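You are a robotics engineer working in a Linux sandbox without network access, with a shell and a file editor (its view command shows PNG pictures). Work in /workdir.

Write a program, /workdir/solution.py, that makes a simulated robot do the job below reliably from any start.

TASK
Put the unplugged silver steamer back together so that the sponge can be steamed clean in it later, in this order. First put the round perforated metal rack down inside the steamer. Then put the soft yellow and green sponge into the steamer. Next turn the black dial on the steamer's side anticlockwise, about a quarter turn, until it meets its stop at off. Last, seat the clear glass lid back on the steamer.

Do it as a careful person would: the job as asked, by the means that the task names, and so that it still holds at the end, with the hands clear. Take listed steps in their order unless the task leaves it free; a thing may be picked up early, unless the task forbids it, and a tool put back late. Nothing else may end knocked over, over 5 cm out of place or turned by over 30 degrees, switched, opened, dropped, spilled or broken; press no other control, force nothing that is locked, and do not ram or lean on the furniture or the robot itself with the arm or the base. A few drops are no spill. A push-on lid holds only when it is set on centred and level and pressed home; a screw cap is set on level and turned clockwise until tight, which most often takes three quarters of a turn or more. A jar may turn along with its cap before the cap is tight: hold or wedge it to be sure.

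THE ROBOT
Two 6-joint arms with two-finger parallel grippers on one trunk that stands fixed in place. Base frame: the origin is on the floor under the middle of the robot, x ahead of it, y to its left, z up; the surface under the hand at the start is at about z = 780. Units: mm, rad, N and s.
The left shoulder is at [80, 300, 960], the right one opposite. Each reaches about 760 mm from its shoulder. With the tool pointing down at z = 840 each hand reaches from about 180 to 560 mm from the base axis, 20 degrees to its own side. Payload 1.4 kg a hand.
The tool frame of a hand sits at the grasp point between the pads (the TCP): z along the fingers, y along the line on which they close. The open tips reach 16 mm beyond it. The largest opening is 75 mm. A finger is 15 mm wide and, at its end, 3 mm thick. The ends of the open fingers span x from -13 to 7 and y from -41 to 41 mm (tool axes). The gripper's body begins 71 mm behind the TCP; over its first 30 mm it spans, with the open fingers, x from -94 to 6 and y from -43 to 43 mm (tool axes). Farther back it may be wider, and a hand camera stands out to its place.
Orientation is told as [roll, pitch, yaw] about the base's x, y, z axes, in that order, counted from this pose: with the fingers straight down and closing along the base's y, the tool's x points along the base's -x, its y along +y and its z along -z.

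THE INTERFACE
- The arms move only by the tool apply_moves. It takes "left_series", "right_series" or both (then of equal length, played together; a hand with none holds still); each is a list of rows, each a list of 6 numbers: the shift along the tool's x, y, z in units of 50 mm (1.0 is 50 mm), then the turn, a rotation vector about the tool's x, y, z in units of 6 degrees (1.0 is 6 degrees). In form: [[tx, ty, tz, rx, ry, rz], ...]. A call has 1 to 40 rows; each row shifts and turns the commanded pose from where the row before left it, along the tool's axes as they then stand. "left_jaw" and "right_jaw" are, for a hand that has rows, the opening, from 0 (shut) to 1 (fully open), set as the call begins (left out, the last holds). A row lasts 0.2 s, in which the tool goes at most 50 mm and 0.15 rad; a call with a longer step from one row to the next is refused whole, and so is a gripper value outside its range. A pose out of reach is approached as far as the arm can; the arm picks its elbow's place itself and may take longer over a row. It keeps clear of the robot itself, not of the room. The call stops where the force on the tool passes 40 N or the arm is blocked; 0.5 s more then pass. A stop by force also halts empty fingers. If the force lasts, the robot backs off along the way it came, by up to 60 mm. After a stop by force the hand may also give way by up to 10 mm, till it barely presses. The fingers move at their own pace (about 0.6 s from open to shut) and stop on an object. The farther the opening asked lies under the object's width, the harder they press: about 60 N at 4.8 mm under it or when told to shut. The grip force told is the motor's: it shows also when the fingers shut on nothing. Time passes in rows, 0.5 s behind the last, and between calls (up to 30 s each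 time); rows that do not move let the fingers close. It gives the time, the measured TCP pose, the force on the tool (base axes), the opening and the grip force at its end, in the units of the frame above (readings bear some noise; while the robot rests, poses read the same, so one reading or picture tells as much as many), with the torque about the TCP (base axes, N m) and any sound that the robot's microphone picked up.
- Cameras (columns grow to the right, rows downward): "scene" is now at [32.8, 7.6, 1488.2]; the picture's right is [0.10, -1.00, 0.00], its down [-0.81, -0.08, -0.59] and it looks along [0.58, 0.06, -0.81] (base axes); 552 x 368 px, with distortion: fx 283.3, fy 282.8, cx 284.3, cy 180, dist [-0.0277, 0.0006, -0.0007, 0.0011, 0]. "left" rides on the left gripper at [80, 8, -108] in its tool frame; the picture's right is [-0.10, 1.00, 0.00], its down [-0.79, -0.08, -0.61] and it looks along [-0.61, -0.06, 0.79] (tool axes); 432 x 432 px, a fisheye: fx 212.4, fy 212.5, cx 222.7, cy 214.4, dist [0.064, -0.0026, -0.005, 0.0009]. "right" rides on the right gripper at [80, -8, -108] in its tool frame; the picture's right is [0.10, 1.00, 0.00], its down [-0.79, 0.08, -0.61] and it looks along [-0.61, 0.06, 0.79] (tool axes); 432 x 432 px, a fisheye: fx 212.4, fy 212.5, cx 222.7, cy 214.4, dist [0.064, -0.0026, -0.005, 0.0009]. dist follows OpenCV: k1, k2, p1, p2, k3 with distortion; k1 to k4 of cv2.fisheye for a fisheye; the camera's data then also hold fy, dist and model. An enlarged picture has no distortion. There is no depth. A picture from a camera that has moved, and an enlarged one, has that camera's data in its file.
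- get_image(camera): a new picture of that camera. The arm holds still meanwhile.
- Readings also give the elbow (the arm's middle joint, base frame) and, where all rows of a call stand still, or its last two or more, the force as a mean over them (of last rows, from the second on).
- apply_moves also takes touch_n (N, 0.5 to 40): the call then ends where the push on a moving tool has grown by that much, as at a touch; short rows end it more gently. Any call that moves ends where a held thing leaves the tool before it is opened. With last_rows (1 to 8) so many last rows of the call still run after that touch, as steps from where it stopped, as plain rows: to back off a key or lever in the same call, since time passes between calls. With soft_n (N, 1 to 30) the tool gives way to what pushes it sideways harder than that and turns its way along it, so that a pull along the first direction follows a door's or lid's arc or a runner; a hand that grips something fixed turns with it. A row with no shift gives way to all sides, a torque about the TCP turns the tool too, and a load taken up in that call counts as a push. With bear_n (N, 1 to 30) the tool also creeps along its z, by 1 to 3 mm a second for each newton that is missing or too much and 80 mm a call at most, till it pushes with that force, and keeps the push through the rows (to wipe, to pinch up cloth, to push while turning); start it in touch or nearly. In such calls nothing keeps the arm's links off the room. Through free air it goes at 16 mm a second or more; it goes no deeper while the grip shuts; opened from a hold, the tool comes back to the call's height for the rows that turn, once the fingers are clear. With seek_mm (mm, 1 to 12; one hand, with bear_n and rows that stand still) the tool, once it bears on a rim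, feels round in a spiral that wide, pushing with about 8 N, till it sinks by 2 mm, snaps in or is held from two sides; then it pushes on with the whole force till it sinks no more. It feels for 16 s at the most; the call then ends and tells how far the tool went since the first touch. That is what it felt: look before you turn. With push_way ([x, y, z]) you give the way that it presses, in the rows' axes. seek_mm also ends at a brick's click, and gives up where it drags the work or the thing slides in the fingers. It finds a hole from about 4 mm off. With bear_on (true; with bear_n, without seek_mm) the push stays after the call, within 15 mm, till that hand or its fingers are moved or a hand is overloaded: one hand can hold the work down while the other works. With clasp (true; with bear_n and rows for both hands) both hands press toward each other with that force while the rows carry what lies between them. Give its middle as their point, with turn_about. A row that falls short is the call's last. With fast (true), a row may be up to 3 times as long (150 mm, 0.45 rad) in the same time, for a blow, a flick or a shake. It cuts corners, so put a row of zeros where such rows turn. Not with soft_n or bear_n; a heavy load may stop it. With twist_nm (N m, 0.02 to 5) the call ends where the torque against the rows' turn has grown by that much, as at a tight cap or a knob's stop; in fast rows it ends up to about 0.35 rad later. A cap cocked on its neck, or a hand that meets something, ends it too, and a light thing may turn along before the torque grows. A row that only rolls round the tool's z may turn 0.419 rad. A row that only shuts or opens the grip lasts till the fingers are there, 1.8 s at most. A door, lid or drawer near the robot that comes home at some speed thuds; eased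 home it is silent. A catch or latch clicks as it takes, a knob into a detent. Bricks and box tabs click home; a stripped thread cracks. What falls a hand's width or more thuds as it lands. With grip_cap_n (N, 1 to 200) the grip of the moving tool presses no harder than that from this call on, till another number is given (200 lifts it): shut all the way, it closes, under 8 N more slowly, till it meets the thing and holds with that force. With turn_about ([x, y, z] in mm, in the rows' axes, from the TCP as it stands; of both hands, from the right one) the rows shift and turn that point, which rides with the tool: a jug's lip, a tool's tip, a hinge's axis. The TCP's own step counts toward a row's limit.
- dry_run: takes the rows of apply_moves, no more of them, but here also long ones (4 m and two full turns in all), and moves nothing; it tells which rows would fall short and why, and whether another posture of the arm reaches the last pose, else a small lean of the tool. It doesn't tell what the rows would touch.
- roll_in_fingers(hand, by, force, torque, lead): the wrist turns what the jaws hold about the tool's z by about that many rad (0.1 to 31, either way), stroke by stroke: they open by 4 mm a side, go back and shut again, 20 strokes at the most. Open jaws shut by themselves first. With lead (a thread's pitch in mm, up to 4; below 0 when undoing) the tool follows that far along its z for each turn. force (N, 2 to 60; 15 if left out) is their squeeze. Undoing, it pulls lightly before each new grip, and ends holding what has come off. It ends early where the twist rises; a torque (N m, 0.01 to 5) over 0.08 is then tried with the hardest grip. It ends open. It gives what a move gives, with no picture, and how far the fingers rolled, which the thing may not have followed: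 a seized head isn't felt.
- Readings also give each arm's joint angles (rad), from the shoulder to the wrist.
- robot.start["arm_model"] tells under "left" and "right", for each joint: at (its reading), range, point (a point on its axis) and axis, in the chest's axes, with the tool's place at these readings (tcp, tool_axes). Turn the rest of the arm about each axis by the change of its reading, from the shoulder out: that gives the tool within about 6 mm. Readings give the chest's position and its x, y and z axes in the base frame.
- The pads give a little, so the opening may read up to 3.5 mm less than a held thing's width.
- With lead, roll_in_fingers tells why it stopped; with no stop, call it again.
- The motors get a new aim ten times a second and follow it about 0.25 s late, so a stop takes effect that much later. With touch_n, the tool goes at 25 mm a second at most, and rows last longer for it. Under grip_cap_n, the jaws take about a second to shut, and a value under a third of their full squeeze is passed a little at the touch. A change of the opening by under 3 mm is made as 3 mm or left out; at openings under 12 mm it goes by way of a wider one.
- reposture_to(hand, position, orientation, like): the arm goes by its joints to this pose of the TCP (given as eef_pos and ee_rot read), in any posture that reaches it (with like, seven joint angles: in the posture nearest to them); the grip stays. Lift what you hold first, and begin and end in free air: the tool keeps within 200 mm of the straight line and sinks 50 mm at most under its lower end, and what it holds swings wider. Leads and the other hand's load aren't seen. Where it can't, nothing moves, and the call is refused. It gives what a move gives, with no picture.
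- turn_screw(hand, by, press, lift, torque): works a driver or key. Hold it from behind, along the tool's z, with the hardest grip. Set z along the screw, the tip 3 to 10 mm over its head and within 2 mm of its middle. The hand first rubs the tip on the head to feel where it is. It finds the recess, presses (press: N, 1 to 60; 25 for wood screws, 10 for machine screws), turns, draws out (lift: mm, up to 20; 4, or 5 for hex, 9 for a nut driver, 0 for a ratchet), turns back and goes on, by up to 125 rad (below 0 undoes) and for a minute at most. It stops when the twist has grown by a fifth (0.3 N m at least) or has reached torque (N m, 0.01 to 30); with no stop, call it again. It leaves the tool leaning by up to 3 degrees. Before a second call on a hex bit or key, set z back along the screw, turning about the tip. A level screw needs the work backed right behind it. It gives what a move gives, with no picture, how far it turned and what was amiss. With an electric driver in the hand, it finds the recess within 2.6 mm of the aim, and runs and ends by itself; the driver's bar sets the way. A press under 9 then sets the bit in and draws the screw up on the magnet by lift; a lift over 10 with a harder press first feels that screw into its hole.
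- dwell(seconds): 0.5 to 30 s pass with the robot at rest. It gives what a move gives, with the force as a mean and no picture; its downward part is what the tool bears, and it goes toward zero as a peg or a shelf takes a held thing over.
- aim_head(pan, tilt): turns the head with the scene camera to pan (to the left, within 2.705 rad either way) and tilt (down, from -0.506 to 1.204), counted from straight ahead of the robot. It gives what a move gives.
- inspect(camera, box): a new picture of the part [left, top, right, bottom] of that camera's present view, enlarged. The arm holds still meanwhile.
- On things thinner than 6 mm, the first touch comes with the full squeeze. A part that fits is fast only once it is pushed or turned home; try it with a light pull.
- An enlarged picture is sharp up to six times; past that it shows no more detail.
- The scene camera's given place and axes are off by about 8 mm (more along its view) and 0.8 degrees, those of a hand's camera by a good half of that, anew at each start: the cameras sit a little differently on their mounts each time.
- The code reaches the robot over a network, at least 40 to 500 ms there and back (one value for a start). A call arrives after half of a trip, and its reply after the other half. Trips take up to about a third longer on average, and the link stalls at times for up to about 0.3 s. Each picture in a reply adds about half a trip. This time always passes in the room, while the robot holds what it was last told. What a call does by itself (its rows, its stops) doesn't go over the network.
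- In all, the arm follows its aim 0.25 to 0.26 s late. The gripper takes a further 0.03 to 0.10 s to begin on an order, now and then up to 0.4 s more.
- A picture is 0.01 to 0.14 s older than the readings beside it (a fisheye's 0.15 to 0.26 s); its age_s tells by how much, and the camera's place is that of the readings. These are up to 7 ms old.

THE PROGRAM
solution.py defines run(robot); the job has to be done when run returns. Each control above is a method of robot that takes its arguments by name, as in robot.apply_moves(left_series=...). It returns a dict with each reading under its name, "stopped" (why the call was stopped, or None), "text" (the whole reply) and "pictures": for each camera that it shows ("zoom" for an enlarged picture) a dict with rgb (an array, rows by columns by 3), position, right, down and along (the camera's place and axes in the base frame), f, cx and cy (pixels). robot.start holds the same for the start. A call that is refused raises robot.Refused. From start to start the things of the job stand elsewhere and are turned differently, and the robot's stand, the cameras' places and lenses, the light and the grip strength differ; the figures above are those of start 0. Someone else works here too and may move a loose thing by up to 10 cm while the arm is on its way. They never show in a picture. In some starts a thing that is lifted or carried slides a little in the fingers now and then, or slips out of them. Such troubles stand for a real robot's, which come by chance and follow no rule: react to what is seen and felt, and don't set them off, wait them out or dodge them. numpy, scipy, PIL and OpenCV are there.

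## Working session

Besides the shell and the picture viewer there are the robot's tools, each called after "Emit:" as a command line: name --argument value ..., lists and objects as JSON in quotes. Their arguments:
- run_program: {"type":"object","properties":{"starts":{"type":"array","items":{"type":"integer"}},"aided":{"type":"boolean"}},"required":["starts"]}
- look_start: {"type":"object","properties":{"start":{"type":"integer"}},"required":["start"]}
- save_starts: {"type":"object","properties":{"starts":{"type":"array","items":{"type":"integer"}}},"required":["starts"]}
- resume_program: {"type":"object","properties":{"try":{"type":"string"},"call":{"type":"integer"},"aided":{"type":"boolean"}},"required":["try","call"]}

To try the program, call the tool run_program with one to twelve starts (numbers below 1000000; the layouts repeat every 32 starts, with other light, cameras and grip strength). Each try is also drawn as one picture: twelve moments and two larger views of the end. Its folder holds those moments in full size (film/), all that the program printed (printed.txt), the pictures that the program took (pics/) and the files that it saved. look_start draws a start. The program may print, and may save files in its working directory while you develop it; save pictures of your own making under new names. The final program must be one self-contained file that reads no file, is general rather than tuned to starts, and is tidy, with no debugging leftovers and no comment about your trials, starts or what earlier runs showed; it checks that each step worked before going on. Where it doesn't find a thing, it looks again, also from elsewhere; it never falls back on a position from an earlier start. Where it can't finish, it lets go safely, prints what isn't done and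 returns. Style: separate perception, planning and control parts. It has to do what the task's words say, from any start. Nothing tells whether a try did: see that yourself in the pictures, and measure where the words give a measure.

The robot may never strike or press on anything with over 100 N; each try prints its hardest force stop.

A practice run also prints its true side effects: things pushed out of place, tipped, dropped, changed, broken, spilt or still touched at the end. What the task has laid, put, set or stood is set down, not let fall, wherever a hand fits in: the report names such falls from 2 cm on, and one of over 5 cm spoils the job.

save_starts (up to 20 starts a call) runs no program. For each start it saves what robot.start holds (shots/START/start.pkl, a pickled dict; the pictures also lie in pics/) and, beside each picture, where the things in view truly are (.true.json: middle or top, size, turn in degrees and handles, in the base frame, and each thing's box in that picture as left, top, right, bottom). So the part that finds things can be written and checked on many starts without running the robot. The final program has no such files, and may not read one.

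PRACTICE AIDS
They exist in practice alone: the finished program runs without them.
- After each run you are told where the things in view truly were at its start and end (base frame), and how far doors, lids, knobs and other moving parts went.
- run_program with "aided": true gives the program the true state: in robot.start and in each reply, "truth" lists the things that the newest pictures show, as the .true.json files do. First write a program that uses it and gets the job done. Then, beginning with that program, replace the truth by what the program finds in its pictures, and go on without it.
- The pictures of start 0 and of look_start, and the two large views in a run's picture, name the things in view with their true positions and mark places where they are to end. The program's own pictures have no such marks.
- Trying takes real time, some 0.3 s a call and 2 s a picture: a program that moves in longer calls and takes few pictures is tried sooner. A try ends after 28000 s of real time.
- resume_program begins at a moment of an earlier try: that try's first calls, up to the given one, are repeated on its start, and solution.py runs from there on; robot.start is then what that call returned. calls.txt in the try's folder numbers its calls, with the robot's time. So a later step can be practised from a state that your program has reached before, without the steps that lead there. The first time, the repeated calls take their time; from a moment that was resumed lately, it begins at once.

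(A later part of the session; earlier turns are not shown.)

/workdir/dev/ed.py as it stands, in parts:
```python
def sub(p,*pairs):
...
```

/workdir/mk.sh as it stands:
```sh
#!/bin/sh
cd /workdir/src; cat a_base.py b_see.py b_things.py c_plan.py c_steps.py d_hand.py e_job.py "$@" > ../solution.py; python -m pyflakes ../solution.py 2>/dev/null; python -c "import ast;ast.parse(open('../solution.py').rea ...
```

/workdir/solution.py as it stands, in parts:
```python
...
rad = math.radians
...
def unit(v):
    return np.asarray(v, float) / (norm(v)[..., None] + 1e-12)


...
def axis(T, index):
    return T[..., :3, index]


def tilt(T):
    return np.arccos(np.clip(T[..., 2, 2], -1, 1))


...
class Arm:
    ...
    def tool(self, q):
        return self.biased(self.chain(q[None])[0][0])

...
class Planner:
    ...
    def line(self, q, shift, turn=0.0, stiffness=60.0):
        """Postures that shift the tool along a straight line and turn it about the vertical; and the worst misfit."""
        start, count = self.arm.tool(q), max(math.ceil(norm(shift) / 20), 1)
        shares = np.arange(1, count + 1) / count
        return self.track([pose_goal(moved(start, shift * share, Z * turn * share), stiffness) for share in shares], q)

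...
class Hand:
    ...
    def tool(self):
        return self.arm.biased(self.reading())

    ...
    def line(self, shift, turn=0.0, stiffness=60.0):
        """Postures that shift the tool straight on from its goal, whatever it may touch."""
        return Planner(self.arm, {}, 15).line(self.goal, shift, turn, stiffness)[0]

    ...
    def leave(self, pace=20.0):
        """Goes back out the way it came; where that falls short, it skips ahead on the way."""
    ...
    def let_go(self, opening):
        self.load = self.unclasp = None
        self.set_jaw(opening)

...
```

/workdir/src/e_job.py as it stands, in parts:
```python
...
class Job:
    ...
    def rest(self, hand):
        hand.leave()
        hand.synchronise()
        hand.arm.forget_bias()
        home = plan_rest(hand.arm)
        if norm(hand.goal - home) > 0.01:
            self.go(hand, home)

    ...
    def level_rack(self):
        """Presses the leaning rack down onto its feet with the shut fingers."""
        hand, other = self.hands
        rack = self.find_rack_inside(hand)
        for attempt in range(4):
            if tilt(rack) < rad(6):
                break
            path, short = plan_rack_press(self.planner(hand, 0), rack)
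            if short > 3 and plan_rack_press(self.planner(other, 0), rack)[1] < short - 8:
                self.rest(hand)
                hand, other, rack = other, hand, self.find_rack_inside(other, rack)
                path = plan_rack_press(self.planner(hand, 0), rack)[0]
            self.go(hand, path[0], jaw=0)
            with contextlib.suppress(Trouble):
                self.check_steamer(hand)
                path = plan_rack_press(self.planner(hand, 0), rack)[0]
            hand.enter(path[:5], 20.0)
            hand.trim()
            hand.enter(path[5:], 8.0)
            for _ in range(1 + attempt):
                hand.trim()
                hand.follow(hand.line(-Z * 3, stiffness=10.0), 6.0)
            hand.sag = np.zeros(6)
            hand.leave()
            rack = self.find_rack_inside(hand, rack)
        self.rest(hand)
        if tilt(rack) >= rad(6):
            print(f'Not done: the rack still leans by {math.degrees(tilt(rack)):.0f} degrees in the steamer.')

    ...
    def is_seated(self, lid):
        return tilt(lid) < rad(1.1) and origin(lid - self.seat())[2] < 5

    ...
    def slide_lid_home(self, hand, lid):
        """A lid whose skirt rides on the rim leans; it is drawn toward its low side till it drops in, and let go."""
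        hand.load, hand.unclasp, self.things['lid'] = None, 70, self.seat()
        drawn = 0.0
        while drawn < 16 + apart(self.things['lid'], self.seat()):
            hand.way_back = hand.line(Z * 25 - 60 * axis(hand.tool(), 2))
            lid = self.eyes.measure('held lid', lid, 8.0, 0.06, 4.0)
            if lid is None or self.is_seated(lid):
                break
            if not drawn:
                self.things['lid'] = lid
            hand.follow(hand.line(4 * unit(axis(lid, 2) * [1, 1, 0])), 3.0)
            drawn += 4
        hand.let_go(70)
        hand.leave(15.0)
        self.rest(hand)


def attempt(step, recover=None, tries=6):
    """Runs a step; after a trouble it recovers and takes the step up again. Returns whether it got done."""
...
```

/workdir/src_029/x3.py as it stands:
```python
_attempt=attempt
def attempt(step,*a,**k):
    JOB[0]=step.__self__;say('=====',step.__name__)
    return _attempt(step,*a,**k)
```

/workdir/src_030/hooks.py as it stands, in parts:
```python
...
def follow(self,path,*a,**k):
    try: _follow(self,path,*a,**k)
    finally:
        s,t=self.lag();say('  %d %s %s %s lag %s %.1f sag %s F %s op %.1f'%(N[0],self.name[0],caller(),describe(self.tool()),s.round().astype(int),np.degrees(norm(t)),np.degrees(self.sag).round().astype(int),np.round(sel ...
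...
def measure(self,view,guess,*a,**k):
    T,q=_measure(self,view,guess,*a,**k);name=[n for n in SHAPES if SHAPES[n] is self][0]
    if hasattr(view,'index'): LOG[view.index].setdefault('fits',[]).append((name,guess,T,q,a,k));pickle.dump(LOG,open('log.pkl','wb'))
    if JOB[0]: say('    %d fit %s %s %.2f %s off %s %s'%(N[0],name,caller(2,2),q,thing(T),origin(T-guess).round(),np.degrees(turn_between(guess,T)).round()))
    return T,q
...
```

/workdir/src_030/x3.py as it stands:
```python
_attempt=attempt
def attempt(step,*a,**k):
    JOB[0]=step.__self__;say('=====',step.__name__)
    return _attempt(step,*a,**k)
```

```bash
cd /workdir/dev; awk '/===== put_lid/{n++} n>=2' ../runs/033_start83/trace.txt | cut -c1-170 | head -150
```

```text
===== put_lid
    50 fit lid measure<find_lid_on_steamer 0.56 [ 588.3  -83.  1011.5] yaw 151 tilt 0.1 high 124 off [-0. -1. -2.] [  0.   0. -44.]
  51 l go<grasp_lid [ 553  -56 1113][-36  25   0] lag [ 0  0 -5] 0.7 sag [0 0 0 0 0 0] F [-2  3 -1] op 70.3
    53 fit knob sight<grasp_lid 0.60 [ 586.2  -79.6 1034.7] yaw -32 tilt 4.8 high -49 off [-2.  3. 23.] [-4. -3.  4.]
  54 l grasp_lid<seat_lid [ 560  -64 1090][-36  27   0] lag [-1  1  5] 0.4 sag [0 0 0 0 0 0] F [10 -8  5] op 70.3
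  55 l settle<grasp_lid [ 560  -62 1092][-36  27   0] lag [-1  0  3] 0.3 sag [0 0 0 0 0 0] F [ 5 -5  0] op 70.3
  56 l settle<grasp_lid [ 560  -62 1093][-36  27   0] lag [0 0 2] 0.4 sag [ 0 -1  0  0  0  0] F [ 0  0 -2] op 70.3
    57 fit knob sight<grasp_lid 0.57 [ 589.   -79.5 1013.7] yaw -37 tilt 0.3 high 4 off [1. 3. 2.] [-0. -0. -1.]
  58 l grasp_lid<seat_lid [ 590  -83 1076][-36  24   0] lag [  1  -2 -11] 0.9 sag [ 0 -1  0  0  0  0] F [-7  4 -2] op 70.3
  59 l settle<grasp_lid [ 592  -86 1065][-36  25   0] lag [0 0 0] 0.2 sag [0 0 0 0 0 0] F [-6  5 -3] op 70.3
      TRUE lid c [590.0, -69.0, 1045.0] y 152.0 t 0
  60 l jaw grip<grasp_lid [ 591  -88 1064][-36  25   0] op 42.4
      TRUE lid c [587.0, -68.0, 1049.0] y 152.0 t 1
  61 l lift<seat_lid [ 590  -86 1070][-36  29   0] lag [ 1  1 39] 5.6 sag [0 0 0 0 0 0] F [-11   7 -10] op 42.4
      TRUE lid c [585.0, -64.0, 1083.0] y 153.0 t 2
  62 l lift<seat_lid [ 588  -82 1106][-35  26   0] lag [ 2 -2 37] 6.4 sag [ 0 -1 -1 -1  0  0] F [ 7 -4  1] op 42.4
      TRUE lid c [588.0, -65.0, 1130.0] y 153.0 t 9
  63 l lower_lid<seat_lid [ 581  -67 1178][-35  14  -1] lag [ 0 -3 28] 5.3 sag [ 0 -1 -1 -1  0  0] F [11 -8  3] op 42.4
      TRUE lid c [582.0, -62.0, 1114.0] y 153.0 t 5
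   !! 64 stopped in row 6 (left hand): the arm was blocked; the commanded pose is now the measured one [('stopped in row 6 (left hand)', 'the arm was blocked; the command
  64 l settle<lower_lid [ 576  -67 1159][-36  18  -1] lag [ 5 -3 46] 9.3 sag [ 0 -1 -2 -3  0  0] F [ 1 -1 -2] op 42.4
      TRUE lid c [520.0, -25.0, 1109.0] y 152.0 t 6
  65 l go<lower_lid [ 517  -35 1151][-36  28   0] lag [ 4 -1 20] 4.8 sag [ 0 -1 -2 -3  0  0] F [ 7 -5  1] op 42.4
      TRUE lid c [524.0, -29.0, 1135.0] y 152.0 t 2
  67 l settle<lower_lid [ 521  -36 1178][-36  24   0] lag [ 0  0 -8] 0.4 sag [ 0 -2 -2 -5  0  0] F [ 6 -4  2] op 42.4
      TRUE lid c [522.0, -29.0, 1129.0] y 151.0 t 2
  68 l settle<lower_lid [ 520  -35 1172][-37  25   0] lag [ 1 -1 -1] 1.1 sag [ 0 -2 -1 -5  0  0] F [-3  1 -6] op 42.4
    69 fit held lid measure<weigh 0.42 [ 519.6  -40.9 1096.2] yaw 154 tilt 2.1 high 113 off [  3. -11. -22.] [2. 1. 4.]
      TRUE lid c [582.0, -64.0, 1087.0] y 153.0 t 1
  70 l bring_to<lower_lid [ 581  -78 1113][-36  22  -1] lag [ 1 -2  1] 0.9 sag [ 0 -2 -1 -5  0  0] F [-8  6 -9] op 42.4
    71 fit held lid measure<weigh 0.48 [ 579.2  -78.3 1053.9] yaw 154 tilt 1.2 high -29 off [-1.  0. -2.] [ 0. -0. -1.]
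      TRUE lid c [586.0, -65.0, 1058.0] y 153.0 t 1
  72 l bring_to<lower_lid [ 586  -79 1084][-36  24  -2] lag [ 1 -3  7] 1.4 sag [ 0 -2 -1 -5  0  0] F [ 5 -3  0] op 42.4
      TRUE lid c [589.0, -66.0, 1060.0] y 153.0 t 1
  73 l settle<lower_lid [ 587  -82 1086][-36  24  -2] lag [0 0 5] 0.8 sag [ 0 -2 -2 -6  0  0] F [-5  4 -7] op 42.4
    74 fit held lid measure<weigh 0.46 [ 584.7  -79.2 1027.8] yaw 154 tilt 0.9 high 151 off [1. 2. 1.] [ 0.  0. -0.]
      TRUE lid c [590.0, -68.0, 1049.0] y 153.0 t 2
  75 l bring_to<lower_lid [ 588  -84 1076][-36  24  -2] lag [-1  1  8] 1.0 sag [ 0 -2 -2 -6  0  0] F [10 -7  0] op 42.4
  76 l settle<lower_lid [ 588  -84 1076][-36  24  -2] lag [-1  1  8] 1.0 sag [ 0 -2 -2 -6  0  0] F [ 9 -7  0] op 42.4
  77 l settle<lower_lid [ 588  -84 1076][-36  24  -2] lag [-1  1  8] 1.0 sag [ 0 -2 -2 -6  0  0] F [ 8 -6  0] op 42.4
      TRUE lid c [591.0, -70.0, 1047.0] y 153.0 t 1
  78 l bring_to<lower_lid [ 589  -84 1074][-36  23  -1] lag [-1  1 -3] 0.4 sag [ 0 -2 -2 -6  0  0] F [10 -8  3] op 42.4
      TRUE lid c [589.0, -69.0, 1045.0] y 153.0 t 0
  79 l lower_lid<seat_lid [ 586  -83 1069][-36  23  -2] lag [ 2  1 -4] 0.7 sag [0 0 0 0 0 0] F [ 6 -4  1] op 42.4
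  80 l jaw grip<lower_lid [ 586  -83 1069][-37  23  -2] op 42.8
      TRUE lid c [591.0, -71.0, 1061.0] y 156.0 t 9
    81 fit held lid measure<slide_lid_home 0.50 [ 587.1  -82.4 1011.9] yaw 152 tilt 0.1 high 177 off [-2. -0. -2.] [ 0.  0. -1.]
      TRUE lid c [585.0, -68.0, 1049.0] y 154.0 t 2
  82 l jaw let_go<slide_lid_home [ 582  -81 1064][-37  25  -2] op 69.5
  83 l leave<slide_lid_home [ 542  -49 1103][-37  27  -2] lag [ 2 -1 10] 2.6 sag [0 0 0 0 0 0] F [ 6 -4  3] op 69.5
  85 l go<rest [ 232  627 1008][63 60  1] lag [1 0 2] 0.4 sag [0 0 0 0 0 0] F [0 0 0] op 69.5
    87 fit lid measure<find_lid_on_steamer 0.53 [ 580.4  -80.4 1016.6] yaw -115 tilt 2.2 high 152 off [-8.  2.  3.] [ 2.  1. 50.]
===== nudge
  88 l go<grasp_lid [ 547  -53 1117][-36  25   0] lag [-1 -1 -3] 0.7 sag [0 0 0 0 0 0] F [-3  3 -2] op 69.5
    90 fit knob sight<grasp_lid 0.59 [ 579.3  -77.1 1039.2] yaw -35 tilt 3.0 high -69 off [-1.  3. 23.] [-4. -3.  1.]
  91 l grasp_lid<seat_lid [ 554  -61 1095][-36  27   0] lag [-1  1  5] 0.7 sag [0 0 0 0 0 0] F [ 2 -2  1] op 69.5
  92 l settle<grasp_lid [ 554  -61 1098][-36  26   0] lag [-1  0  2] 0.1 sag [0 0 0 0 0 0] F [ 5 -4  2] op 69.5
    93 fit knob sight<grasp_lid 0.55 [ 580.9  -77.  1018.5] yaw -35 tilt 1.8 high 155 off [0. 3. 2.] [-0. -0.  1.]
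  94 l grasp_lid<seat_lid [ 585  -82 1079][-36  24   0] lag [ 1 -1 -9] 0.7 sag [0 0 0 0 0 0] F [-5  4 -3] op 69.5
  95 l settle<grasp_lid [ 586  -85 1073][-36  24   0] lag [ 0  1 -3] 0.6 sag [0 0 0 0 0 0] F [-1  1  2] op 69.5
  96 l settle<grasp_lid [ 586  -83 1066][-35  25   0] lag [-1 -1  4] 0.3 sag [0 0 1 0 0 0] F [ 3 -3  2] op 69.5
  97 l settle<grasp_lid [ 584  -84 1065][-35  26   0] lag [1 0 5] 0.8 sag [0 0 0 0 0 0] F [-2  2 -1] op 69.5
      TRUE lid c [586.0, -66.0, 1049.0] y 154.0 t 2
  98 l jaw grip<grasp_lid [ 584  -84 1065][-36  26   0] op 42.6
    99 fit held lid measure<slide_lid_home 0.37 [ 580.6  -78.5 1018.2] yaw -114 tilt 2.7 high 141 off [0. 2. 2.] [1. 0. 1.]
      TRUE lid c [588.0, -67.0, 1049.0] y 154.0 t 2
  100 l slide_lid_home<seat_lid [ 586  -85 1064][-36  26   0] lag [ 3 -1  6] 1.5 sag [0 0 0 0 0 0] F [-7  5  1] op 42.6
    101 fit held lid measure<slide_lid_home 0.37 [ 582.   -79.3 1017.9] yaw -113 tilt 2.5 high 143 off [ 1. -1. -0.] [-0. -0.  1.]
      TRUE lid c [589.0, -67.0, 1049.0] y 159.0 t 2
   !! 102 stopped in row 3 (left hand): the force on the tool passed its limit at 40 N (the readings are from after the stop); the commanded pose is now the measured one 
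  102 l slide_lid_home<seat_lid [ 584  -84 1063][-36  27   1] lag [0 1 0] 0.1 sag [0 0 0 0 0 0] F [-4  3  0] op 42.8
PRINT a move fell short: stopped in row 3 (left hand): the force on the tool passed its limit at 40 N (the readings are from after the stop); the commanded pose is now th
    104 fit lid measure<find 0.12 [675.5  32.7 779.7] yaw -32 tilt 1.4 high 24 off [-2.  3. -0.] [ 1. -1. -2.]
    105 fit lid measure<find 0.09 [640.4 469.5 759.3] yaw -10 tilt 2.4 high 10 off [ -2. -16. -21.] [ 0. -2. 20.]
    106 fit lid measure<find 0.06 [ 148.3 -479.1  778.1] yaw -1 tilt 1.8 high 133 off [-2.  1. -2.] [  1.   2. -31.]
      TRUE lid c [589.0, -68.0, 1049.0] y 159.0 t 2
    109 fit lid measure<find 0.13 [667.6  43.3 780.8] yaw -34 tilt 2.2 high 145 off [-10.   1.   1.] [ 1.  2. -4.]
    110 fit lid measure<find 0.08 [623.7 520.5 768.1] yaw -5 tilt 2.4 high -72 off [ -0.  -8. -12.] [ -2.  -1. -35.]
    111 fit lid measure<find 0.13 [ 581.3 -272.2  779. ] yaw -3 tilt 1.2 high 95 off [ 5.  4. -1.] [ 1.  0. -3.]
    114 fit lid measure<find 0.12 [675.8  13.9 778.4] yaw -45 tilt 3.2 high -145 off [-2. -4. -2.] [ -2.   2. -15.]
    115 fit lid measure<find 0.13 [ 716.2 -259.3  776.6] yaw -6 tilt 0.7 high 80 off [ 2. 11. -3.] [ 1. -0. -6.]
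    116 fit lid measure<find 0.10 [641.9 447.4 798.5] yaw -26 tilt 4.4 high -45 off [12. 21. 18.] [-3. -3.  4.]
===== put_lid
      TRUE lid c [589.0, -68.0, 1045.0] y 159.0 t 0
  117 l jaw let_go<recover [ 586  -86 1063][-36  26   0] op 69.8
  118 l leave<rest [ 550  -58 1113][-35  25   0] lag [-5  3  8] 0.5 sag [0 0 0 0 0 0] F [ 5 -4  3] op 69.8
  120 l go<rest [ 233  627 1009][63 60  1] lag [ 1 -1  1] 0.4 sag [0 0 0 0 0 0] F [3 2 0] op 69.8
    123 fit lid measure<find_lid_on_steamer 0.53 [ 587.4  -81.5 1011.1] yaw 158 tilt 0.1 high -46 off [-1.  1. -2.] [ -0.  -0. -36.]
  124 l go<grasp_lid [ 550  -54 1111][-36  25   0] lag [ 1 -1 -3] 0.4 sag [0 0 0 0 0 0] F [-3  3 -2] op 69.8
    126 fit knob sight<grasp_lid 0.61 [ 585.1  -78.2 1035.2] yaw -42 tilt 5.2 high -50 off [-2.  3. 24.] [-4. -3. -6.]
  127 l grasp_lid<seat_lid [ 559  -60 1090][-36  27   0] lag [-1 -1  5] 0.5 sag [0 0 0 0 0 0] F [ 5 -4  3] op 69.8
  128 l settle<grasp_lid [ 559  -61 1093][-36  27   0] lag [0 0 2] 0.3 sag [0 0 0 0 0 0] F [-2  1 -4] op 69.8
    129 fit knob sight<grasp_lid 0.58 [ 587.6  -79.2 1013.2] yaw -43 tilt 0.6 high -72 off [0. 2. 2.] [-1. -0. -6.]
  130 l grasp_lid<seat_lid [ 590  -84 1074][-35  24   0] lag [ 1  0 -9] 0.9 sag [0 0 0 0 0 0] F [-6  4 -2] op 69.8
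  131 l settle<grasp_lid [ 590  -84 1062][-36  25   0] lag [0 0 3] 0.4 sag [0 0 0 0 0 0] F [-9  7 -4] op 69.8
  132 l settle<grasp_lid [ 591  -84 1065][-36  25   0] lag [ 0  0 -1] 0.1 sag [0 0 0 0 0 0] F [-6  3 -2] op 69.8
  133 l jaw grip<grasp_lid [ 591  -85 1066][-36  25   0] op 42.3
      TRUE lid c [581.0, -63.0, 1052.0] y 159.0 t 4
  134 l lift<seat_lid [ 586  -81 1074][-35  29   0] lag [ 4 -2 35] 5.8 sag [0 0 0 0 0 0] F [-7  5 -8] op 42.3
      TRUE lid c [584.0, -64.0, 1089.0] y 160.0 t 1
  135 l lift<seat_lid [ 588  -81 1114][-35  26   0] lag [ 1 -2 29] 5.2 sag [ 0 -1 -1 -1  0  0] F [ 2 -2 -3] op 42.3
      TRUE lid c [587.0, -66.0, 1124.0] y 160.0 t 4
  136 l lower_lid<seat_lid [ 581  -69 1174][-36  15  -1] lag [-1 -1 26] 4.6 sag [ 0 -1 -1 -2  0  0] F [13 -9  4] op 42.3
      TRUE lid c [587.0, -66.0, 1138.0] y 160.0 t 6
  137 l settle<lower_lid [ 579  -70 1187][-36  13  -1] lag [ 1  0 12] 2.6 sag [ 0 -1 -2 -3  0  0] F [ -9   6 -12] op 42.3
      TRUE lid c [521.0, -24.0, 1116.0] y 159.0 t 7
  138 l go<lower_lid [ 519  -33 1160][-36  26   0] lag [ 1  0 12] 2.5 sag [ 0 -1 -2 -3  0  0] F [12 -7  3] op 42.3
      TRUE lid c [522.0, -26.0, 1131.0] y 159.0 t 4
  140 l settle<lower_lid [ 520  -33 1176][-36  24   0] lag [ 0  0 -3] 0.3 sag [ 0 -2 -2 -4  0  0] F [ 3 -3 -3] op 42.3
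    141 fit held lid measure<weigh 0.42 [ 518.8  -37.1 1097.6] yaw 162 tilt 4.7 high 125 off [  2.  -7. -23.] [4. 3. 4.]
      TRUE lid c [584.0, -68.0, 1097.0] y 160.0 t 1
  142 l bring_to<lower_lid [ 582  -78 1125][-36  18  -2] lag [ 1 -1 -8] 0.2 sag [ 0 -2 -2 -4  0  0] F [-1  0 -3] op 42.3
      TRUE lid c [586.0, -68.0, 1085.0] y 160.0 t 0
  143 l settle<lower_lid [ 583  -79 1112][-36  20  -2] lag [0 1 5] 1.0 sag [ 0 -1 -2 -4  0  0] F [-7  5 -7] op 42.3
    144 fit held lid measure<weigh 0.43 [ 581.2  -81.  1052.7] yaw 163 tilt 0.6 high -176 off [-2.  0. -0.] [-0.  0. -1.]
      TRUE lid c [592.0, -72.0, 1053.0] y 160.0 t 1
  145 l bring_to<lower_lid [ 589  -82 1082][-35  21  -1] lag [-4  2 10] 0.9 sag [ 0 -1 -2 -4  0  0] F [11 -9  2] op 42.3
      TRUE lid c [592.0, -71.0, 1053.0] y 160.0 t 1
  146 l settle<lower_lid [ 588  -82 1082][-35  21  -1] lag [-3  2  9] 0.9 sag [ 0 -2 -2 -4  0  0] F [10 -6  0] op 42.3
  147 l settle<lower_lid [ 588  -82 1082][-35  21  -1] lag [-3  2  9] 0.9 sag [ 0 -2 -2 -4  0  0] F [ 8 -7 -2] op 42.3
    148 fit held lid measure<weigh 0.41 [ 586.5  -83.7 1022.1] yaw 162 tilt 1.5 high 140 off [-1. -0. -0.] [-0.  0. -1.]
      TRUE lid c [591.0, -71.0, 1053.0] y 159.0 t 1
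  149 l bring_to<lower_lid [ 586  -81 1082][-36  20  -1] lag [-1  1  4] 0.7 sag [ 0 -2 -2 -4  0  0] F [ 9 -7  1] op 42.3
  150 l settle<lower_lid [ 586  -81 1082][-36  20  -1] lag [-1  1  4] 0.7 sag [ 0 -2 -2 -4  0  0] F [ 8 -6  1] op 42.3
      TRUE lid c [591.0, -71.0, 1053.0] y 160.0 t 1
  151 l settle<lower_lid [ 586  -81 1082][-36  20  -1] lag [-1  1  4] 0.7 sag [ 0 -2 -2 -4  0  0] F [ 9 -6  0] op 42.3
      TRUE lid c [593.0, -73.0, 1051.0] y 159.0 t 1
  152 l bring_to<lower_lid [ 587  -83 1080][-36  18  -1] lag [-3  2 -8] 1.2 sag [ 0 -2 -2 -4  0  0] F [ 8 -6  1] op 42.3
      TRUE lid c [594.0, -73.0, 1050.0] y 159.0 t 2
  153 l lower_lid<seat_lid [ 587  -82 1075][-36  18  -1] lag [ -2   2 -10] 2.0 sag [0 0 0 0 0 0] F [ 0 -2  1] op 42.3
      TRUE lid c [594.0, -73.0, 1050.0] y 159.0 t 3
  154 l jaw grip<lower_lid [ 587  -82 1075][-36  18  -1] op 42.4
    155 fit held lid measure<slide_lid_home 0.42 [ 592.   -87.  1017.1] yaw 159 tilt 2.4 high -36 off [ 3. -5.  4.] [-1. -2. -2.]
      TRUE lid c [592.0, -71.0, 1049.0] y 159.0 t 2
  156 l slide_lid_home<seat_lid [ 585  -80 1075][-36  18  -1] lag [-3  2 -9] 2.0 sag [0 0 0 0 0 0] F [ 7 -5  5] op 42.4
    157 fit held lid measure<slide_lid_home 0.42 [ 590.7  -85.1 1015.7] yaw 158 tilt 2.2 high -35 off [-1.  2. -1.] [ 0.  0. -1.]
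      TRUE lid c [589.0, -69.0, 1049.0] y 159.0 t 2
  158 l slide_lid_home<seat_lid [ 582  -79 1074][-36  18  -1] lag [-3  3 -8] 2.0 sag [0 0 0 0 0 0] F [ 6 -5  2] op 42.4
    159 fit held lid measure<slide_lid_home 0.41 [ 587.3  -83.3 1016.3] yaw 158 tilt 2.0 high -40 off [-3.  2.  1.] [ 0.  0. -1.]
      TRUE lid c [587.0, -68.0, 1045.0] y 159.0 t 0
  160 l slide_lid_home<seat_lid [ 580  -79 1070][-36  19  -1] lag [-4  5 -4] 2.0 sag [0 0 0 0 0 0] F [-1  0 -3] op 42.4
    161 fit held lid measure<slide_lid_home 0.40 [ 584.5  -81.7 1011.7] yaw 158 tilt 0.2 high -119 off [-3.  2. -5.] [1. 2. 0.]
      TRUE lid c [579.0, -65.0, 1050.0] y 159.0 t 3
  162 l jaw let_go<slide_lid_home [ 575  -75 1078][-36  19  -1] op 70.3
  163 l leave<slide_lid_home [ 531  -42 1107][-36  21  -1] lag [-1  2  3] 0.5 sag [0 0 0 0 0 0] F [ 9 -6  4] op 70.3
  164 l go<rest [ 232  626 1010][63 60  1] lag [2 0 0] 0.6 sag [0 0 0 0 0 0] F [1 1 0] op 70.3
    166 fit lid measure<find_lid_on_steamer 0.50 [ 574.7  -77.2 1017.1] yaw 159 tilt 2.8 high 154 off [-14.   5.   4.] [  0.   3. -35.]
===== nudge
  167 l go<grasp_lid [ 541  -51 1118][-36  25   0] lag [ 0  0 -4] 0.6 sag [0 0 0 0 0 0] F [0 1 0] op 70.3
    169 fit knob sight<grasp_lid 0.52 [ 572.5  -73.1 1040.6] yaw -37 tilt 1.7 high -76 off [-2.  4. 24.] [-3. -3. -1.]
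```

```bash
cd /workdir/dev; awk '/===== put_lid/{n++} n>=3' ../runs/033_start35/trace.txt | cut -c1-190 | tail -50; cat ../runs/033_start35/printed.txt; grep -h 'TRUE steamer' ../runs/033_start35/trace.txt ../runs/033_start83/trace.txt
```

```text
===== put_lid
    78 fit lid measure<find_lid_on_steamer 0.60 [ 499.7    7.7 1011.5] yaw 144 tilt 0.1 high -39 off [-2. -1. -2.] [ -0.  -0. -36.]
  79 l go<grasp_lid [ 483   50 1108][-68  25   0] lag [0 0 1] 0.2 sag [0 0 0 0 0 0] F [-2  0 -1] op 70.0
    81 fit knob sight<grasp_lid 0.50 [ 495.     3.8 1000.3] yaw -57 tilt 4.2 high -168 off [ -5.  -4. -11.] [-0.  4. 11.]
  82 l grasp_lid<seat_lid [ 485   43 1095][-71  25   0] lag [ 2  0 -1] 0.4 sag [0 0 0 0 0 0] F [-2  1  0] op 70.0
    83 fit knob sight<grasp_lid 0.57 [ 500.6    6.  1013.8] yaw -76 tilt 1.6 high -117 off [ 1. -2.  2.] [-1.  1. -8.]
  84 l grasp_lid<seat_lid [ 499    4 1065][-73  25   0] lag [ 2 -1  0] 0.4 sag [0 0 0 0 0 0] F [0 2 1] op 70.0
      TRUE lid c [503.0, 0.0, 1045.0] y -125.0 t 0
  85 l jaw grip<grasp_lid [ 502    5 1065][-73  25   0] op 42.6
      TRUE lid c [495.0, 3.0, 1056.0] y -124.0 t 5
  86 l lift<seat_lid [ 495    9 1077][-73  29  -4] lag [ 5 -5 33] 6.2 sag [0 0 0 0 0 0] F [-7  3 -8] op 42.6
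      TRUE lid c [499.0, -2.0, 1119.0] y -124.0 t 2
  87 l lift<seat_lid [ 499    6 1140][-72  24   0] lag [ 1 -2  4] 1.3 sag [ 0 -1 -2 -2 -1  0] F [-5  1 -8] op 42.6
      TRUE lid c [497.0, -3.0, 1167.0] y -124.0 t 5
  88 l lower_lid<seat_lid [ 502    2 1179][-73  21  -5] lag [ 3  0 -1] 0.4 sag [ 0 -2 -2 -3 -1  0] F [ 3  0 -2] op 42.6
      TRUE lid c [491.0, 1.0, 1159.0] y -89.0 t 4
  89 l go<lower_lid [ 498    5 1169][-37  30  -1] lag [7 3 5] 2.5 sag [ 0 -2 -2 -3 -1  0] F [ 4 -2 -3] op 42.6
      TRUE lid c [496.0, 3.0, 1167.0] y -88.0 t 4
  91 l settle<lower_lid [ 504    8 1176][-35  28   0] lag [ 1 -1 -2] 0.4 sag [ 0 -1 -3 -4  0  0] F [-1  1 -7] op 42.6
    92 fit held lid measure<weigh 0.40 [ 492.6   13.1 1133.6] yaw -176 tilt 3.2 high 83 off [-6.  3. 10.] [ 2. -3.  2.]
      TRUE lid c [505.0, 1.0, 1094.0] y -91.0 t 2
  93 l bring_to<lower_lid [ 507    8 1115][-40  28  -4] lag [-2 -1 -2] 0.5 sag [ 0 -1 -3 -4  0  0] F [ 5 -4 -1] op 42.6
    94 fit held lid measure<weigh 0.39 [ 502.2    9.4 1059.1] yaw 178 tilt 1.6 high 138 off [ 3.  0. -3.] [-0. -0. -3.]
      TRUE lid c [502.0, 1.0, 1068.0] y -93.0 t 2
  95 l bring_to<lower_lid [ 507    9 1086][-42  28  -4] lag [-3 -1 -1] 0.8 sag [ 0 -1 -3 -4  0  0] F [ 4 -4 -1] op 42.6
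    96 fit held lid measure<weigh 0.40 [ 497.1   10.7 1036.7] yaw 175 tilt 1.8 high 128 off [-3.  1.  4.] [ 1.  0. -1.]
      TRUE lid c [504.0, 1.0, 1059.0] y -94.0 t 1
  97 l bring_to<lower_lid [ 506    9 1080][-43  27  -4] lag [-2  0 -1] 0.4 sag [ 0 -1 -3 -4  0  0] F [10 -6  0] op 42.6
      TRUE lid c [503.0, 1.0, 1057.0] y -94.0 t 1
  98 l settle<lower_lid [ 504    8 1078][-43  27  -4] lag [0 1 1] 0.5 sag [ 0 -2 -2 -4  0  0] F [ 4  0 -3] op 42.6
      TRUE lid c [503.0, 1.0, 1046.0] y -95.0 t 0
  99 l bring_to<lower_lid [ 505   10 1067][-44  27  -4] lag [-1 -1 -2] 0.5 sag [ 0 -2 -2 -4  0  0] F [ 4 -3 -1] op 42.6
      TRUE steamer c [506.0, 6.0, 900.0] y -90.0 t 0
      TRUE dial c [391.0, 6.0, 832.0] n 120.1
      TRUE lid c [513.0, -8.0, 1052.0] y -89.0 t 0
   !! 100 stopped in row 5 (left hand): the held thing left the tool; the commanded pose is now the measured one [('stopped in row 5 (left hand)', 'the held thing left the tool; the commande
  100 l lower_lid<seat_lid [ 511    4 1079][-44  23  -3] lag [0 0 0] 0.1 sag [0 0 0 0 0 0] F [-3  1 -2] op 42.3
PRINT a move fell short: stopped in row 5 (left hand): the held thing left the tool; the commanded pose is now the measured one
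    102 fit lid measure<find 0.13 [775.2 -17.1 777.2] yaw -39 tilt 2.3 high -131 off [-5.  1. -3.] [-2.  1. -9.]
    103 fit lid measure<find 0.15 [806.3 252.5 775.2] yaw 61 tilt 3.6 high 125 off [ 20. -29.  -5.] [ 3.  1. 31.]
    104 fit lid measure<find 0.10 [671.8  -4.8 798.4] yaw 12 tilt 2.8 high 101 off [  6. -17.  18.] [  3.   1. -18.]
    109 fit lid measure<find 0.06 [738.5 587.5 790.8] yaw 32 tilt 1.1 high 77 off [18. -7. 11.] [ 1. -1. 32.]
    110 fit lid measure<find 0.11 [783.8 311.  808.8] yaw 7 tilt 2.3 high 64 off [  4. -13.  29.] [  2.  -1. -23.]
    111 fit lid measure<find 0.07 [657.  564.4 765.8] yaw 34 tilt 1.5 high 84 off [ -3. -18. -14.] [ 1. -1. 34.]
    114 fit lid measure<find 0.13 [664.1  24.6 801.7] yaw 1 tilt 3.7 high 16 off [ 4. 19. 22.] [  2.  -3. -29.]
    115 fit lid measure<find 0.13 [746.7 223.5 772.6] yaw -4 tilt 5.4 high 79 off [-21. -10.  -7.] [ 5. -1. -4.]
    116 fit lid measure<find 0.13 [773.2 -45.1 788.1] yaw 51 tilt 2.9 high -1 off [-1. -9.  8.] [-1. -3. 21.]
PRINT seated 1 1
a move fell short: stopped in row 5 (left hand): the held thing left the tool; the commanded pose is now the measured one
seated 1 1
      TRUE steamer c [503.0, 0.0, 900.0] y -90.0 t 0
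      TRUE steamer c [506.0, 6.0, 900.0] y -90.0 t 0
      TRUE steamer c [589.0, -69.0, 900.0] y -75.0 t 0
```

```bash
cd /workdir/runs; for r in 02[4-9]_* 03*_*; do m=$(grep -hE 'slipped|left the tool|has been moved|not to be seen' $r/printed.txt 2>/dev/null | cut -c1-110 | tr '\n' '|'); [ -n "$m" ] && echo "$r $m"; done; ls -d 02[4-9]_* 03*_* | wc -l
```

```text
024_start0 return_steamer: a move fell short: stopped in row 6 (right hand): the held thing left the tool; the commanded |
029_start66 put_rack: the rack is not to be seen in the fingers|put_rack: the rack is not to be seen in the fingers|put_rack: the rack is not to be seen in the fingers|
029_start87 put_rack: a move fell short: stopped in row 5 (right hand): the held thing left the tool; the commanded pose i|return_steamer: a move fell short: stopped in row 6 (left hand): the held thing left the tool; the commanded p|put_lid: the lid is not to be seen in the fingers|put_lid: a move fell short: stopped in row 15 (left hand): the held thing left the tool; the commanded pose is|put_lid: the lid is not to be seen|
031_start44 return_steamer: a move fell short: stopped in row 4 (left hand): the held thing left the tool; the commanded p|put_lid: a move fell short: stopped in row 8 (right hand): the held thing left the tool; the commanded pose is|
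031_start46 return_steamer: a move fell short: stopped in row 1 (right hand): the held thing left the tool; the commanded |
031_start56 put_lid: a move fell short: stopped in row 8 (left hand): the held thing left the tool; the commanded pose is |
031_start58 put_lid: a move fell short: stopped in row 4 (left hand): the held thing left the tool; the commanded pose is |put_lid: a move fell short: stopped in row 4 (left hand): the held thing left the tool; the commanded pose is |
032_start44 a move fell short: stopped in row 7 (left hand): the held thing left the tool; the commanded pose is now the m|
032_start46 a move fell short: stopped in row 5 (left hand): the held thing left the tool; the commanded pose is now the m|
033_start35 a move fell short: stopped in row 5 (left hand): the held thing left the tool; the commanded pose is now the m|
033_start87 a move fell short: stopped in row 7 (left hand): the held thing left the tool; the commanded pose is now the m|the lid is not to be seen|
54
```

```bash
cd /workdir/runs; for r in 029_start87 031_start44 031_start56 031_start58 032_start44 032_start46 033_start87; do echo "## $r"; grep -B4 -A6 -E '!!.*left the tool' $r/trace.txt | grep -vE 'fit |PRINT|PLUG' | cut -c1-150 | sed -E 's/; the commanded.*//; s/sag \[[^]]*\]//' ; done | head -150
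```

```text
## 029_start87
  36 l both [ 550  109 1009][-1 51  0] lag [ 0  3 14] 3 V 4.3 err 49 Fz -1 op 16.9
  36 r both [ 555  -85 1011][ 1 39 -1] lag [ 3  0 12] 3 V 7.9 err 78 Fz -6 op 16.9
      TRUE steamer c [544.0, 16.0, 900.0] y -92.0 t 0
      TRUE dial c [429.0, 21.0, 832.0] n 120.0
   !! 37 stopped in row 5 (right hand): the held thing left the tool
  37 l both [ 538  108 1054][ 0 44 -2] lag [0 0 0] 0 V 4.3 err 0 Fz -0 op 0.0
  37 r both [ 553  -84 1089][ 1 27  4] lag [0 0 0] 0 V 8.2 err 0 Fz 0 op 0.0
  38 l both [ 539  108 1038][ 1 44 -2] lag [0 0 0] 0 V 4.3 err 0 Fz 2 op 0.0
  38 r both [ 554  -84 1073][ 0 28  4] lag [0 0 0] 0 V 8.2 err 2 Fz 1 op 0.0
  39 l both [ 538  107 1038][ 1 44 -2] lag [0 0 0] 0 V 4.3 err 1 Fz 3 op 0.0
  39 r both [ 553  -84 1073][ 0 28  4] lag [0 0 1] 0 V 8.2 err 1 Fz -3 op 0.0
--
      TRUE rack c [573.0, 6.0, 866.0] y -168.0 t 1
      TRUE steamer c [570.0, 8.0, 901.0] y -89.0 t 1
      TRUE sponge c [549.0, 4.0, 912.0]
      TRUE dial c [455.0, 4.0, 833.0] n 120.0
   !! 193 stopped in row 6 (left hand): the held thing left the tool
  193 l both [ 596  110 1064][-1 38 -5] lag [0 0 0] 0 V 5.5 err 0 Fz 1 op 0.0
  193 r both [ 575  -87 1010][ 5 38 -2] lag [1 0 0] 0 V 7.9 err 0 Fz 1 op 16.9
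      TRUE rack c [573.0, 5.0, 865.0] y -167.0 t 0
      TRUE steamer c [570.0, 6.0, 900.0] y -89.0 t 0
      TRUE sponge c [549.0, 3.0, 911.0]
      TRUE dial c [455.0, 3.0, 833.0] n 120.0
--
      TRUE lid c [223.0, 557.0, 964.0] y 25.0 t 31
  346 l go<rest [221 616 996][66 64  4] lag [13 11 14] 4.6  F [ 2  3 -3] op 36.9
      TRUE lid c [372.0, 681.0, 46.0] y -112.0 t 143
   !! 349 stopped in row 15 (left hand): the held thing left the tool
  349 l seat_lid<put_lid [ 227  624 1201][64 48  1] lag [0 1 0] 0.1  F [-1 -1 -1] op 0.0
      TRUE lid c [450.0, 674.0, 38.0] y -135.0 t 146
  350 l jaw let_go<recover [ 226  624 1197][64 49  2] op 70.2
      TRUE lid c [445.0, 663.0, 38.0] y -134.0 t 145
  351 l go<rest [ 231  624 1008][62 60  1] lag [3 3 2] 0.7  F [2 3 2] op 70.2
## 031_start44
      TRUE steamer c [492.0, -17.0, 900.0] y -22.0 t 0
      TRUE sponge c [479.0, -32.0, 911.0]
      TRUE dial c [450.0, -124.0, 833.0] n 120.0
   !! 145 stopped in row 4 (left hand): the held thing left the tool
  145 l both [ 521   92 1064][-4 38 -5] lag [0 0 0] 0 V 7.9 err 0 Fz 0 op 0.0
  145 r both [ 492  -98 1009][ 1 49  1] lag [0 0 0] 0 V 8.1 err 0 Fz -0 op 15.2
      TRUE rack c [492.0, -20.0, 865.0] y 148.0 t 0
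      TRUE steamer c [492.0, -18.0, 900.0] y -22.0 t 0
      TRUE sponge c [479.0, -33.0, 911.0]
      TRUE dial c [449.0, -125.0, 832.0] n 120.0
--
      TRUE lid c [597.0, -17.0, 1050.0] y -133.0 t 3
  335 r lift<pick_lid [ 597   -1 1074][18 29 -1] lag [ 6  0 39] 6.4  F [ 2  2 -4] op 42.9
      TRUE dial c [556.0, -120.0, 832.0] n 210.0
      TRUE lid c [602.0, -20.0, 1050.0] y -135.0 t 3
   !! 336 stopped in row 8 (right hand): the held thing left the tool
  336 r lift<pick_lid [ 604   -5 1163][17 18  1] lag [ 0  0 -1] 0.1  F [-2  0 -1] op 0.0
  337 r jaw let_go<recover [ 604   -5 1162][17 18  1] op 69.8
  339 r go<rest [ 233 -626 1009][-62  60   0] lag [0 0 1] 0.4  F [ 2 -3  2] op 69.8
## 031_start56
  190 l jaw grip<twist [445 -71 836][ 3  8 90] op 9.8
      TRUE dial c [457.0, -68.0, 832.0] n 210.0
   !! 191 None [('heard', 'click, click')]
  191 l twist<turn_dial [443 -77 843][ -2  27 -13] lag [-1  6 -5] 1.3  F [ 1 -3  1] op 9.3
   !! 192 stopped in row 3 (left hand): the held thing left the tool
  192 l twist<turn_dial [440 -73 841][ 0 28 -9] lag [0 0 0] 0.1  F [ 1  0 -1] op 0.0
  193 l jaw let_go<twist [440 -73 841][ 0 28 -9] op 27.0
  194 l leave<twist [395 -75 879][-1 28 -8] lag [ 1 -1  4] 0.6  F [ 1 -1 -3] op 27.0
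  195 l go<read_dial [403 -70 892][  2  40 -10] lag [0 0 1] 0.5  F [-2  4  1] op 27.0
    dial_turn 0.62 turn 90
  199 l go<rest [ 233  626 1010][62 60  0] lag [1 1 0] 0.4  F [3 5 3] op 27.0
--
  210 l pick_lid<put_lid [551 259 837][20 28  0] lag [ 1  0 -1] 0.2  F [-4  0  3] op 69.5
      TRUE lid c [547.0, 259.0, 811.0] y -90.0 t 0
  211 l jaw grip<pick_lid [551 261 837][21 28  1] op 42.8
      TRUE lid c [530.0, 259.0, 811.0] y -89.0 t 0
   !! 212 stopped in row 8 (left hand): the held thing left the tool
  212 l lift<pick_lid [549 258 873][20 29  0] lag [0 0 0] 0.1  F [0 0 0] op 0.0
  213 l jaw let_go<recover [549 258 873][20 29  0] op 70.0
  215 l go<rest [ 234  627 1009][62 60  0] lag [0 0 1] 0.2  F [ 1 -3 -4] op 70.0
## 031_start58
  139 l jaw grip<pick_lid [384 301 836][31 28  0] op 42.9
      TRUE lid c [356.0, 297.0, 838.0] y 148.0 t 4
  140 l lift<pick_lid [369 304 863][32 31  4] lag [15 -3 17] 5.0  F [ 1  0 -9] op 42.9
      TRUE lid c [361.0, 295.0, 811.0] y 148.0 t 0
   !! 141 stopped in row 4 (left hand): the held thing left the tool
  141 l lift<pick_lid [395 299 916][30 24 -3] lag [0 0 0] 0.1  F [1 1 0] op 0.0
  142 l jaw let_go<recover [395 300 916][30 24 -3] op 70.1
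  144 l go<rest [ 233  626 1010][62 60  0] lag [1 0 0] 0.2  F [-2 -5 -3] op 70.1
--
  158 l lift<pick_lid [357 305 862][21 32  3] lag [17 -3 18] 5.3  F [ 0  1 -8] op 42.9
      TRUE lid c [357.0, 296.0, 887.0] y 147.0 t 1
  159 l lift<pick_lid [370 302 913][21 28  1] lag [4 0 2] 1.5  F [ 0  2 -9] op 42.9
      TRUE lid c [360.0, 295.0, 811.0] y 149.0 t 0
   !! 160 stopped in row 4 (left hand): the held thing left the tool
  160 l seat_lid<put_lid [ 376  295 1005][21 21 -1] lag [0 0 0] 0.1  F [0 0 0] op 0.0
  161 l jaw let_go<recover [ 376  295 1005][21 21 -1] op 70.1
  163 l go<rest [ 234  627 1010][62 60  0] lag [0 0 0] 0.3  F [ 0 -4 -3] op 70.1
## 032_start44
  69 l jaw grip<pick_lid [ 596   -4 1069][-46  24   0] op 42.9
      TRUE lid c [586.0, -6.0, 1051.0] y -137.0 t 3
  70 l lift<pick_lid [ 588    1 1073][-46  29  -2] lag [ 6 -4 40] 7.3  F [-8  4 -8] op 42.9
      TRUE lid c [594.0, -10.0, 1045.0] y -137.0 t 0
   !! 71 stopped in row 7 (left hand): the held thing left the tool
  71 l lift<pick_lid [ 598   -3 1150][-45  18   2] lag [0 0 0] 0.1  F [ 0  0 -1] op 0.0
## 032_start46
  145 l jaw grip<pick_lid [ 599   -1 1068][-16  25   0] op 42.7
      TRUE lid c [589.0, -4.0, 1060.0] y -156.0 t 3
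  146 l lift<pick_lid [ 591    4 1079][-16  30   2] lag [ 9 -6 36] 7.1  F [-2  0 -5] op 42.7
      TRUE lid c [594.0, -9.0, 1049.0] y -154.0 t 2
   !! 147 stopped in row 5 (left hand): the held thing left the tool
  147 l lift<pick_lid [ 605   -5 1156][-17  18  -2] lag [0 0 0] 0.1  F [2 0 2] op 0.0
## 033_start87
  22 l grasp_lid<seat_lid [421 346 837][35 28  0] lag [ 1  0 -1] 0.1  F [-3 -1  2] op 69.9
      TRUE lid c [417.0, 349.0, 811.0] y -2.0 t 0
  23 l jaw grip<grasp_lid [422 347 837][35 28  0] op 43.4
      TRUE lid c [401.0, 348.0, 811.0] y -5.0 t 0
   !! 24 stopped in row 7 (left hand): the held thing left the tool
  24 l lift<seat_lid [422 346 875][34 28  0] lag [0 0 0] 0.1  F [ 0 -1  0] op 0.0
```

```bash
cd /workdir; cp -r src src_033; cd dev; python - <<'E'
from ed import sub
sub('e_job.py',(("        drawn = 0.0\n","        hand.let_go(70)\n        hand.leave(15.0)\n        self.rest(hand)\n\n\ndef attempt"),
"""        for _ in range(7):
            hand.way_back = hand.line(Z * 25 - 60 * axis(hand.tool(), 2))
            lid = self.eyes.measure('held lid', lid, 8.0, 0.06, 4.0)
            if lid is None or self.is_seated(lid):
                break
            hand.follow(hand.line(4 * unit(axis(lid, 2) * [1, 1, 0])), 3.0)
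"""),
("        if tilt(rack) >= rad(6):\n            print","        if tilt(rack) > rad(10):\n            print"))
E
cd ..; ./mk.sh hooks.py x3.py; sed -n '/def slide_lid_home/,/^def attempt/p' solution.py; cat dev/sm.py
```

```text
    def slide_lid_home(self, hand, lid):
        """A lid whose skirt rides on the rim leans; it is drawn toward its low side till it drops in, and let go."""
        hand.load, hand.unclasp, self.things['lid'] = None, 70, self.seat()
        for _ in range(7):
            hand.way_back = hand.line(Z * 25 - 60 * axis(hand.tool(), 2))
            lid = self.eyes.measure('held lid', lid, 8.0, 0.06, 4.0)
            if lid is None or self.is_seated(lid):
                break
            hand.follow(hand.line(4 * unit(axis(lid, 2) * [1, 1, 0])), 3.0)
        hand.let_go(70)
        hand.leave(15.0)
        self.rest(hand)


def attempt(step, recover=None, tries=6):
"""sm.py RUN : one-glance summary of each start from the traces"""
from lib import *
import re
for r in runs(sys.argv[1]):
    L=open(f'/workdir/runs/{r}/trace.txt').read().split('\n');last={};first={};step='';ev=[];tl=[]
    for l in L:
        if l.startswith('====='): step=l.split()[1]
        m=re.match(r'\s+TRUE (\w+) c (\[.*?\])(.*)',l)
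        if m:
            c=np.array(eval(m[2]));rest=dict(zip(m[3].split()[::2],map(float,m[3].split()[1::2])));n=m[1];last[n]=(c,rest);first.setdefault(n,(c,rest))
        if l.startswith('PRINT'): ev.append(l[6:90])
        if '!!' in l and 'click' not in l: ev.append(re.sub(r'\s+',' ',l)[:110])
        m=re.match(r'\s+rack_inside (\S+) .* tilt (\S+)',l)
        if m: tl.append('%s/%.0f(%s)'%(m[1][1:],float(m[2]),'%.0f'%last['rack'][1]['t']))
    S=last['steamer'][0]
    def rel(n): return '%s %s t%s'%(n,(last[n][0]-S*[1,1,0]).astype(int).tolist(),last[n][1].get('t','')) if n in last else n+' ?'
    print(r[9:],'pot',first['steamer'][0][:2].astype(int),'moved %.0f'%np.linalg.norm(S-first['steamer'][0]),rel('rack'),*tl,rel('sponge'),'dial',last.get('dial',(0,{}))[1].get('n'),rel('lid'))
    for e in ev[:int(sys.argv[2]) if len(sys.argv)>2 else 8]: print('      ',e)
```

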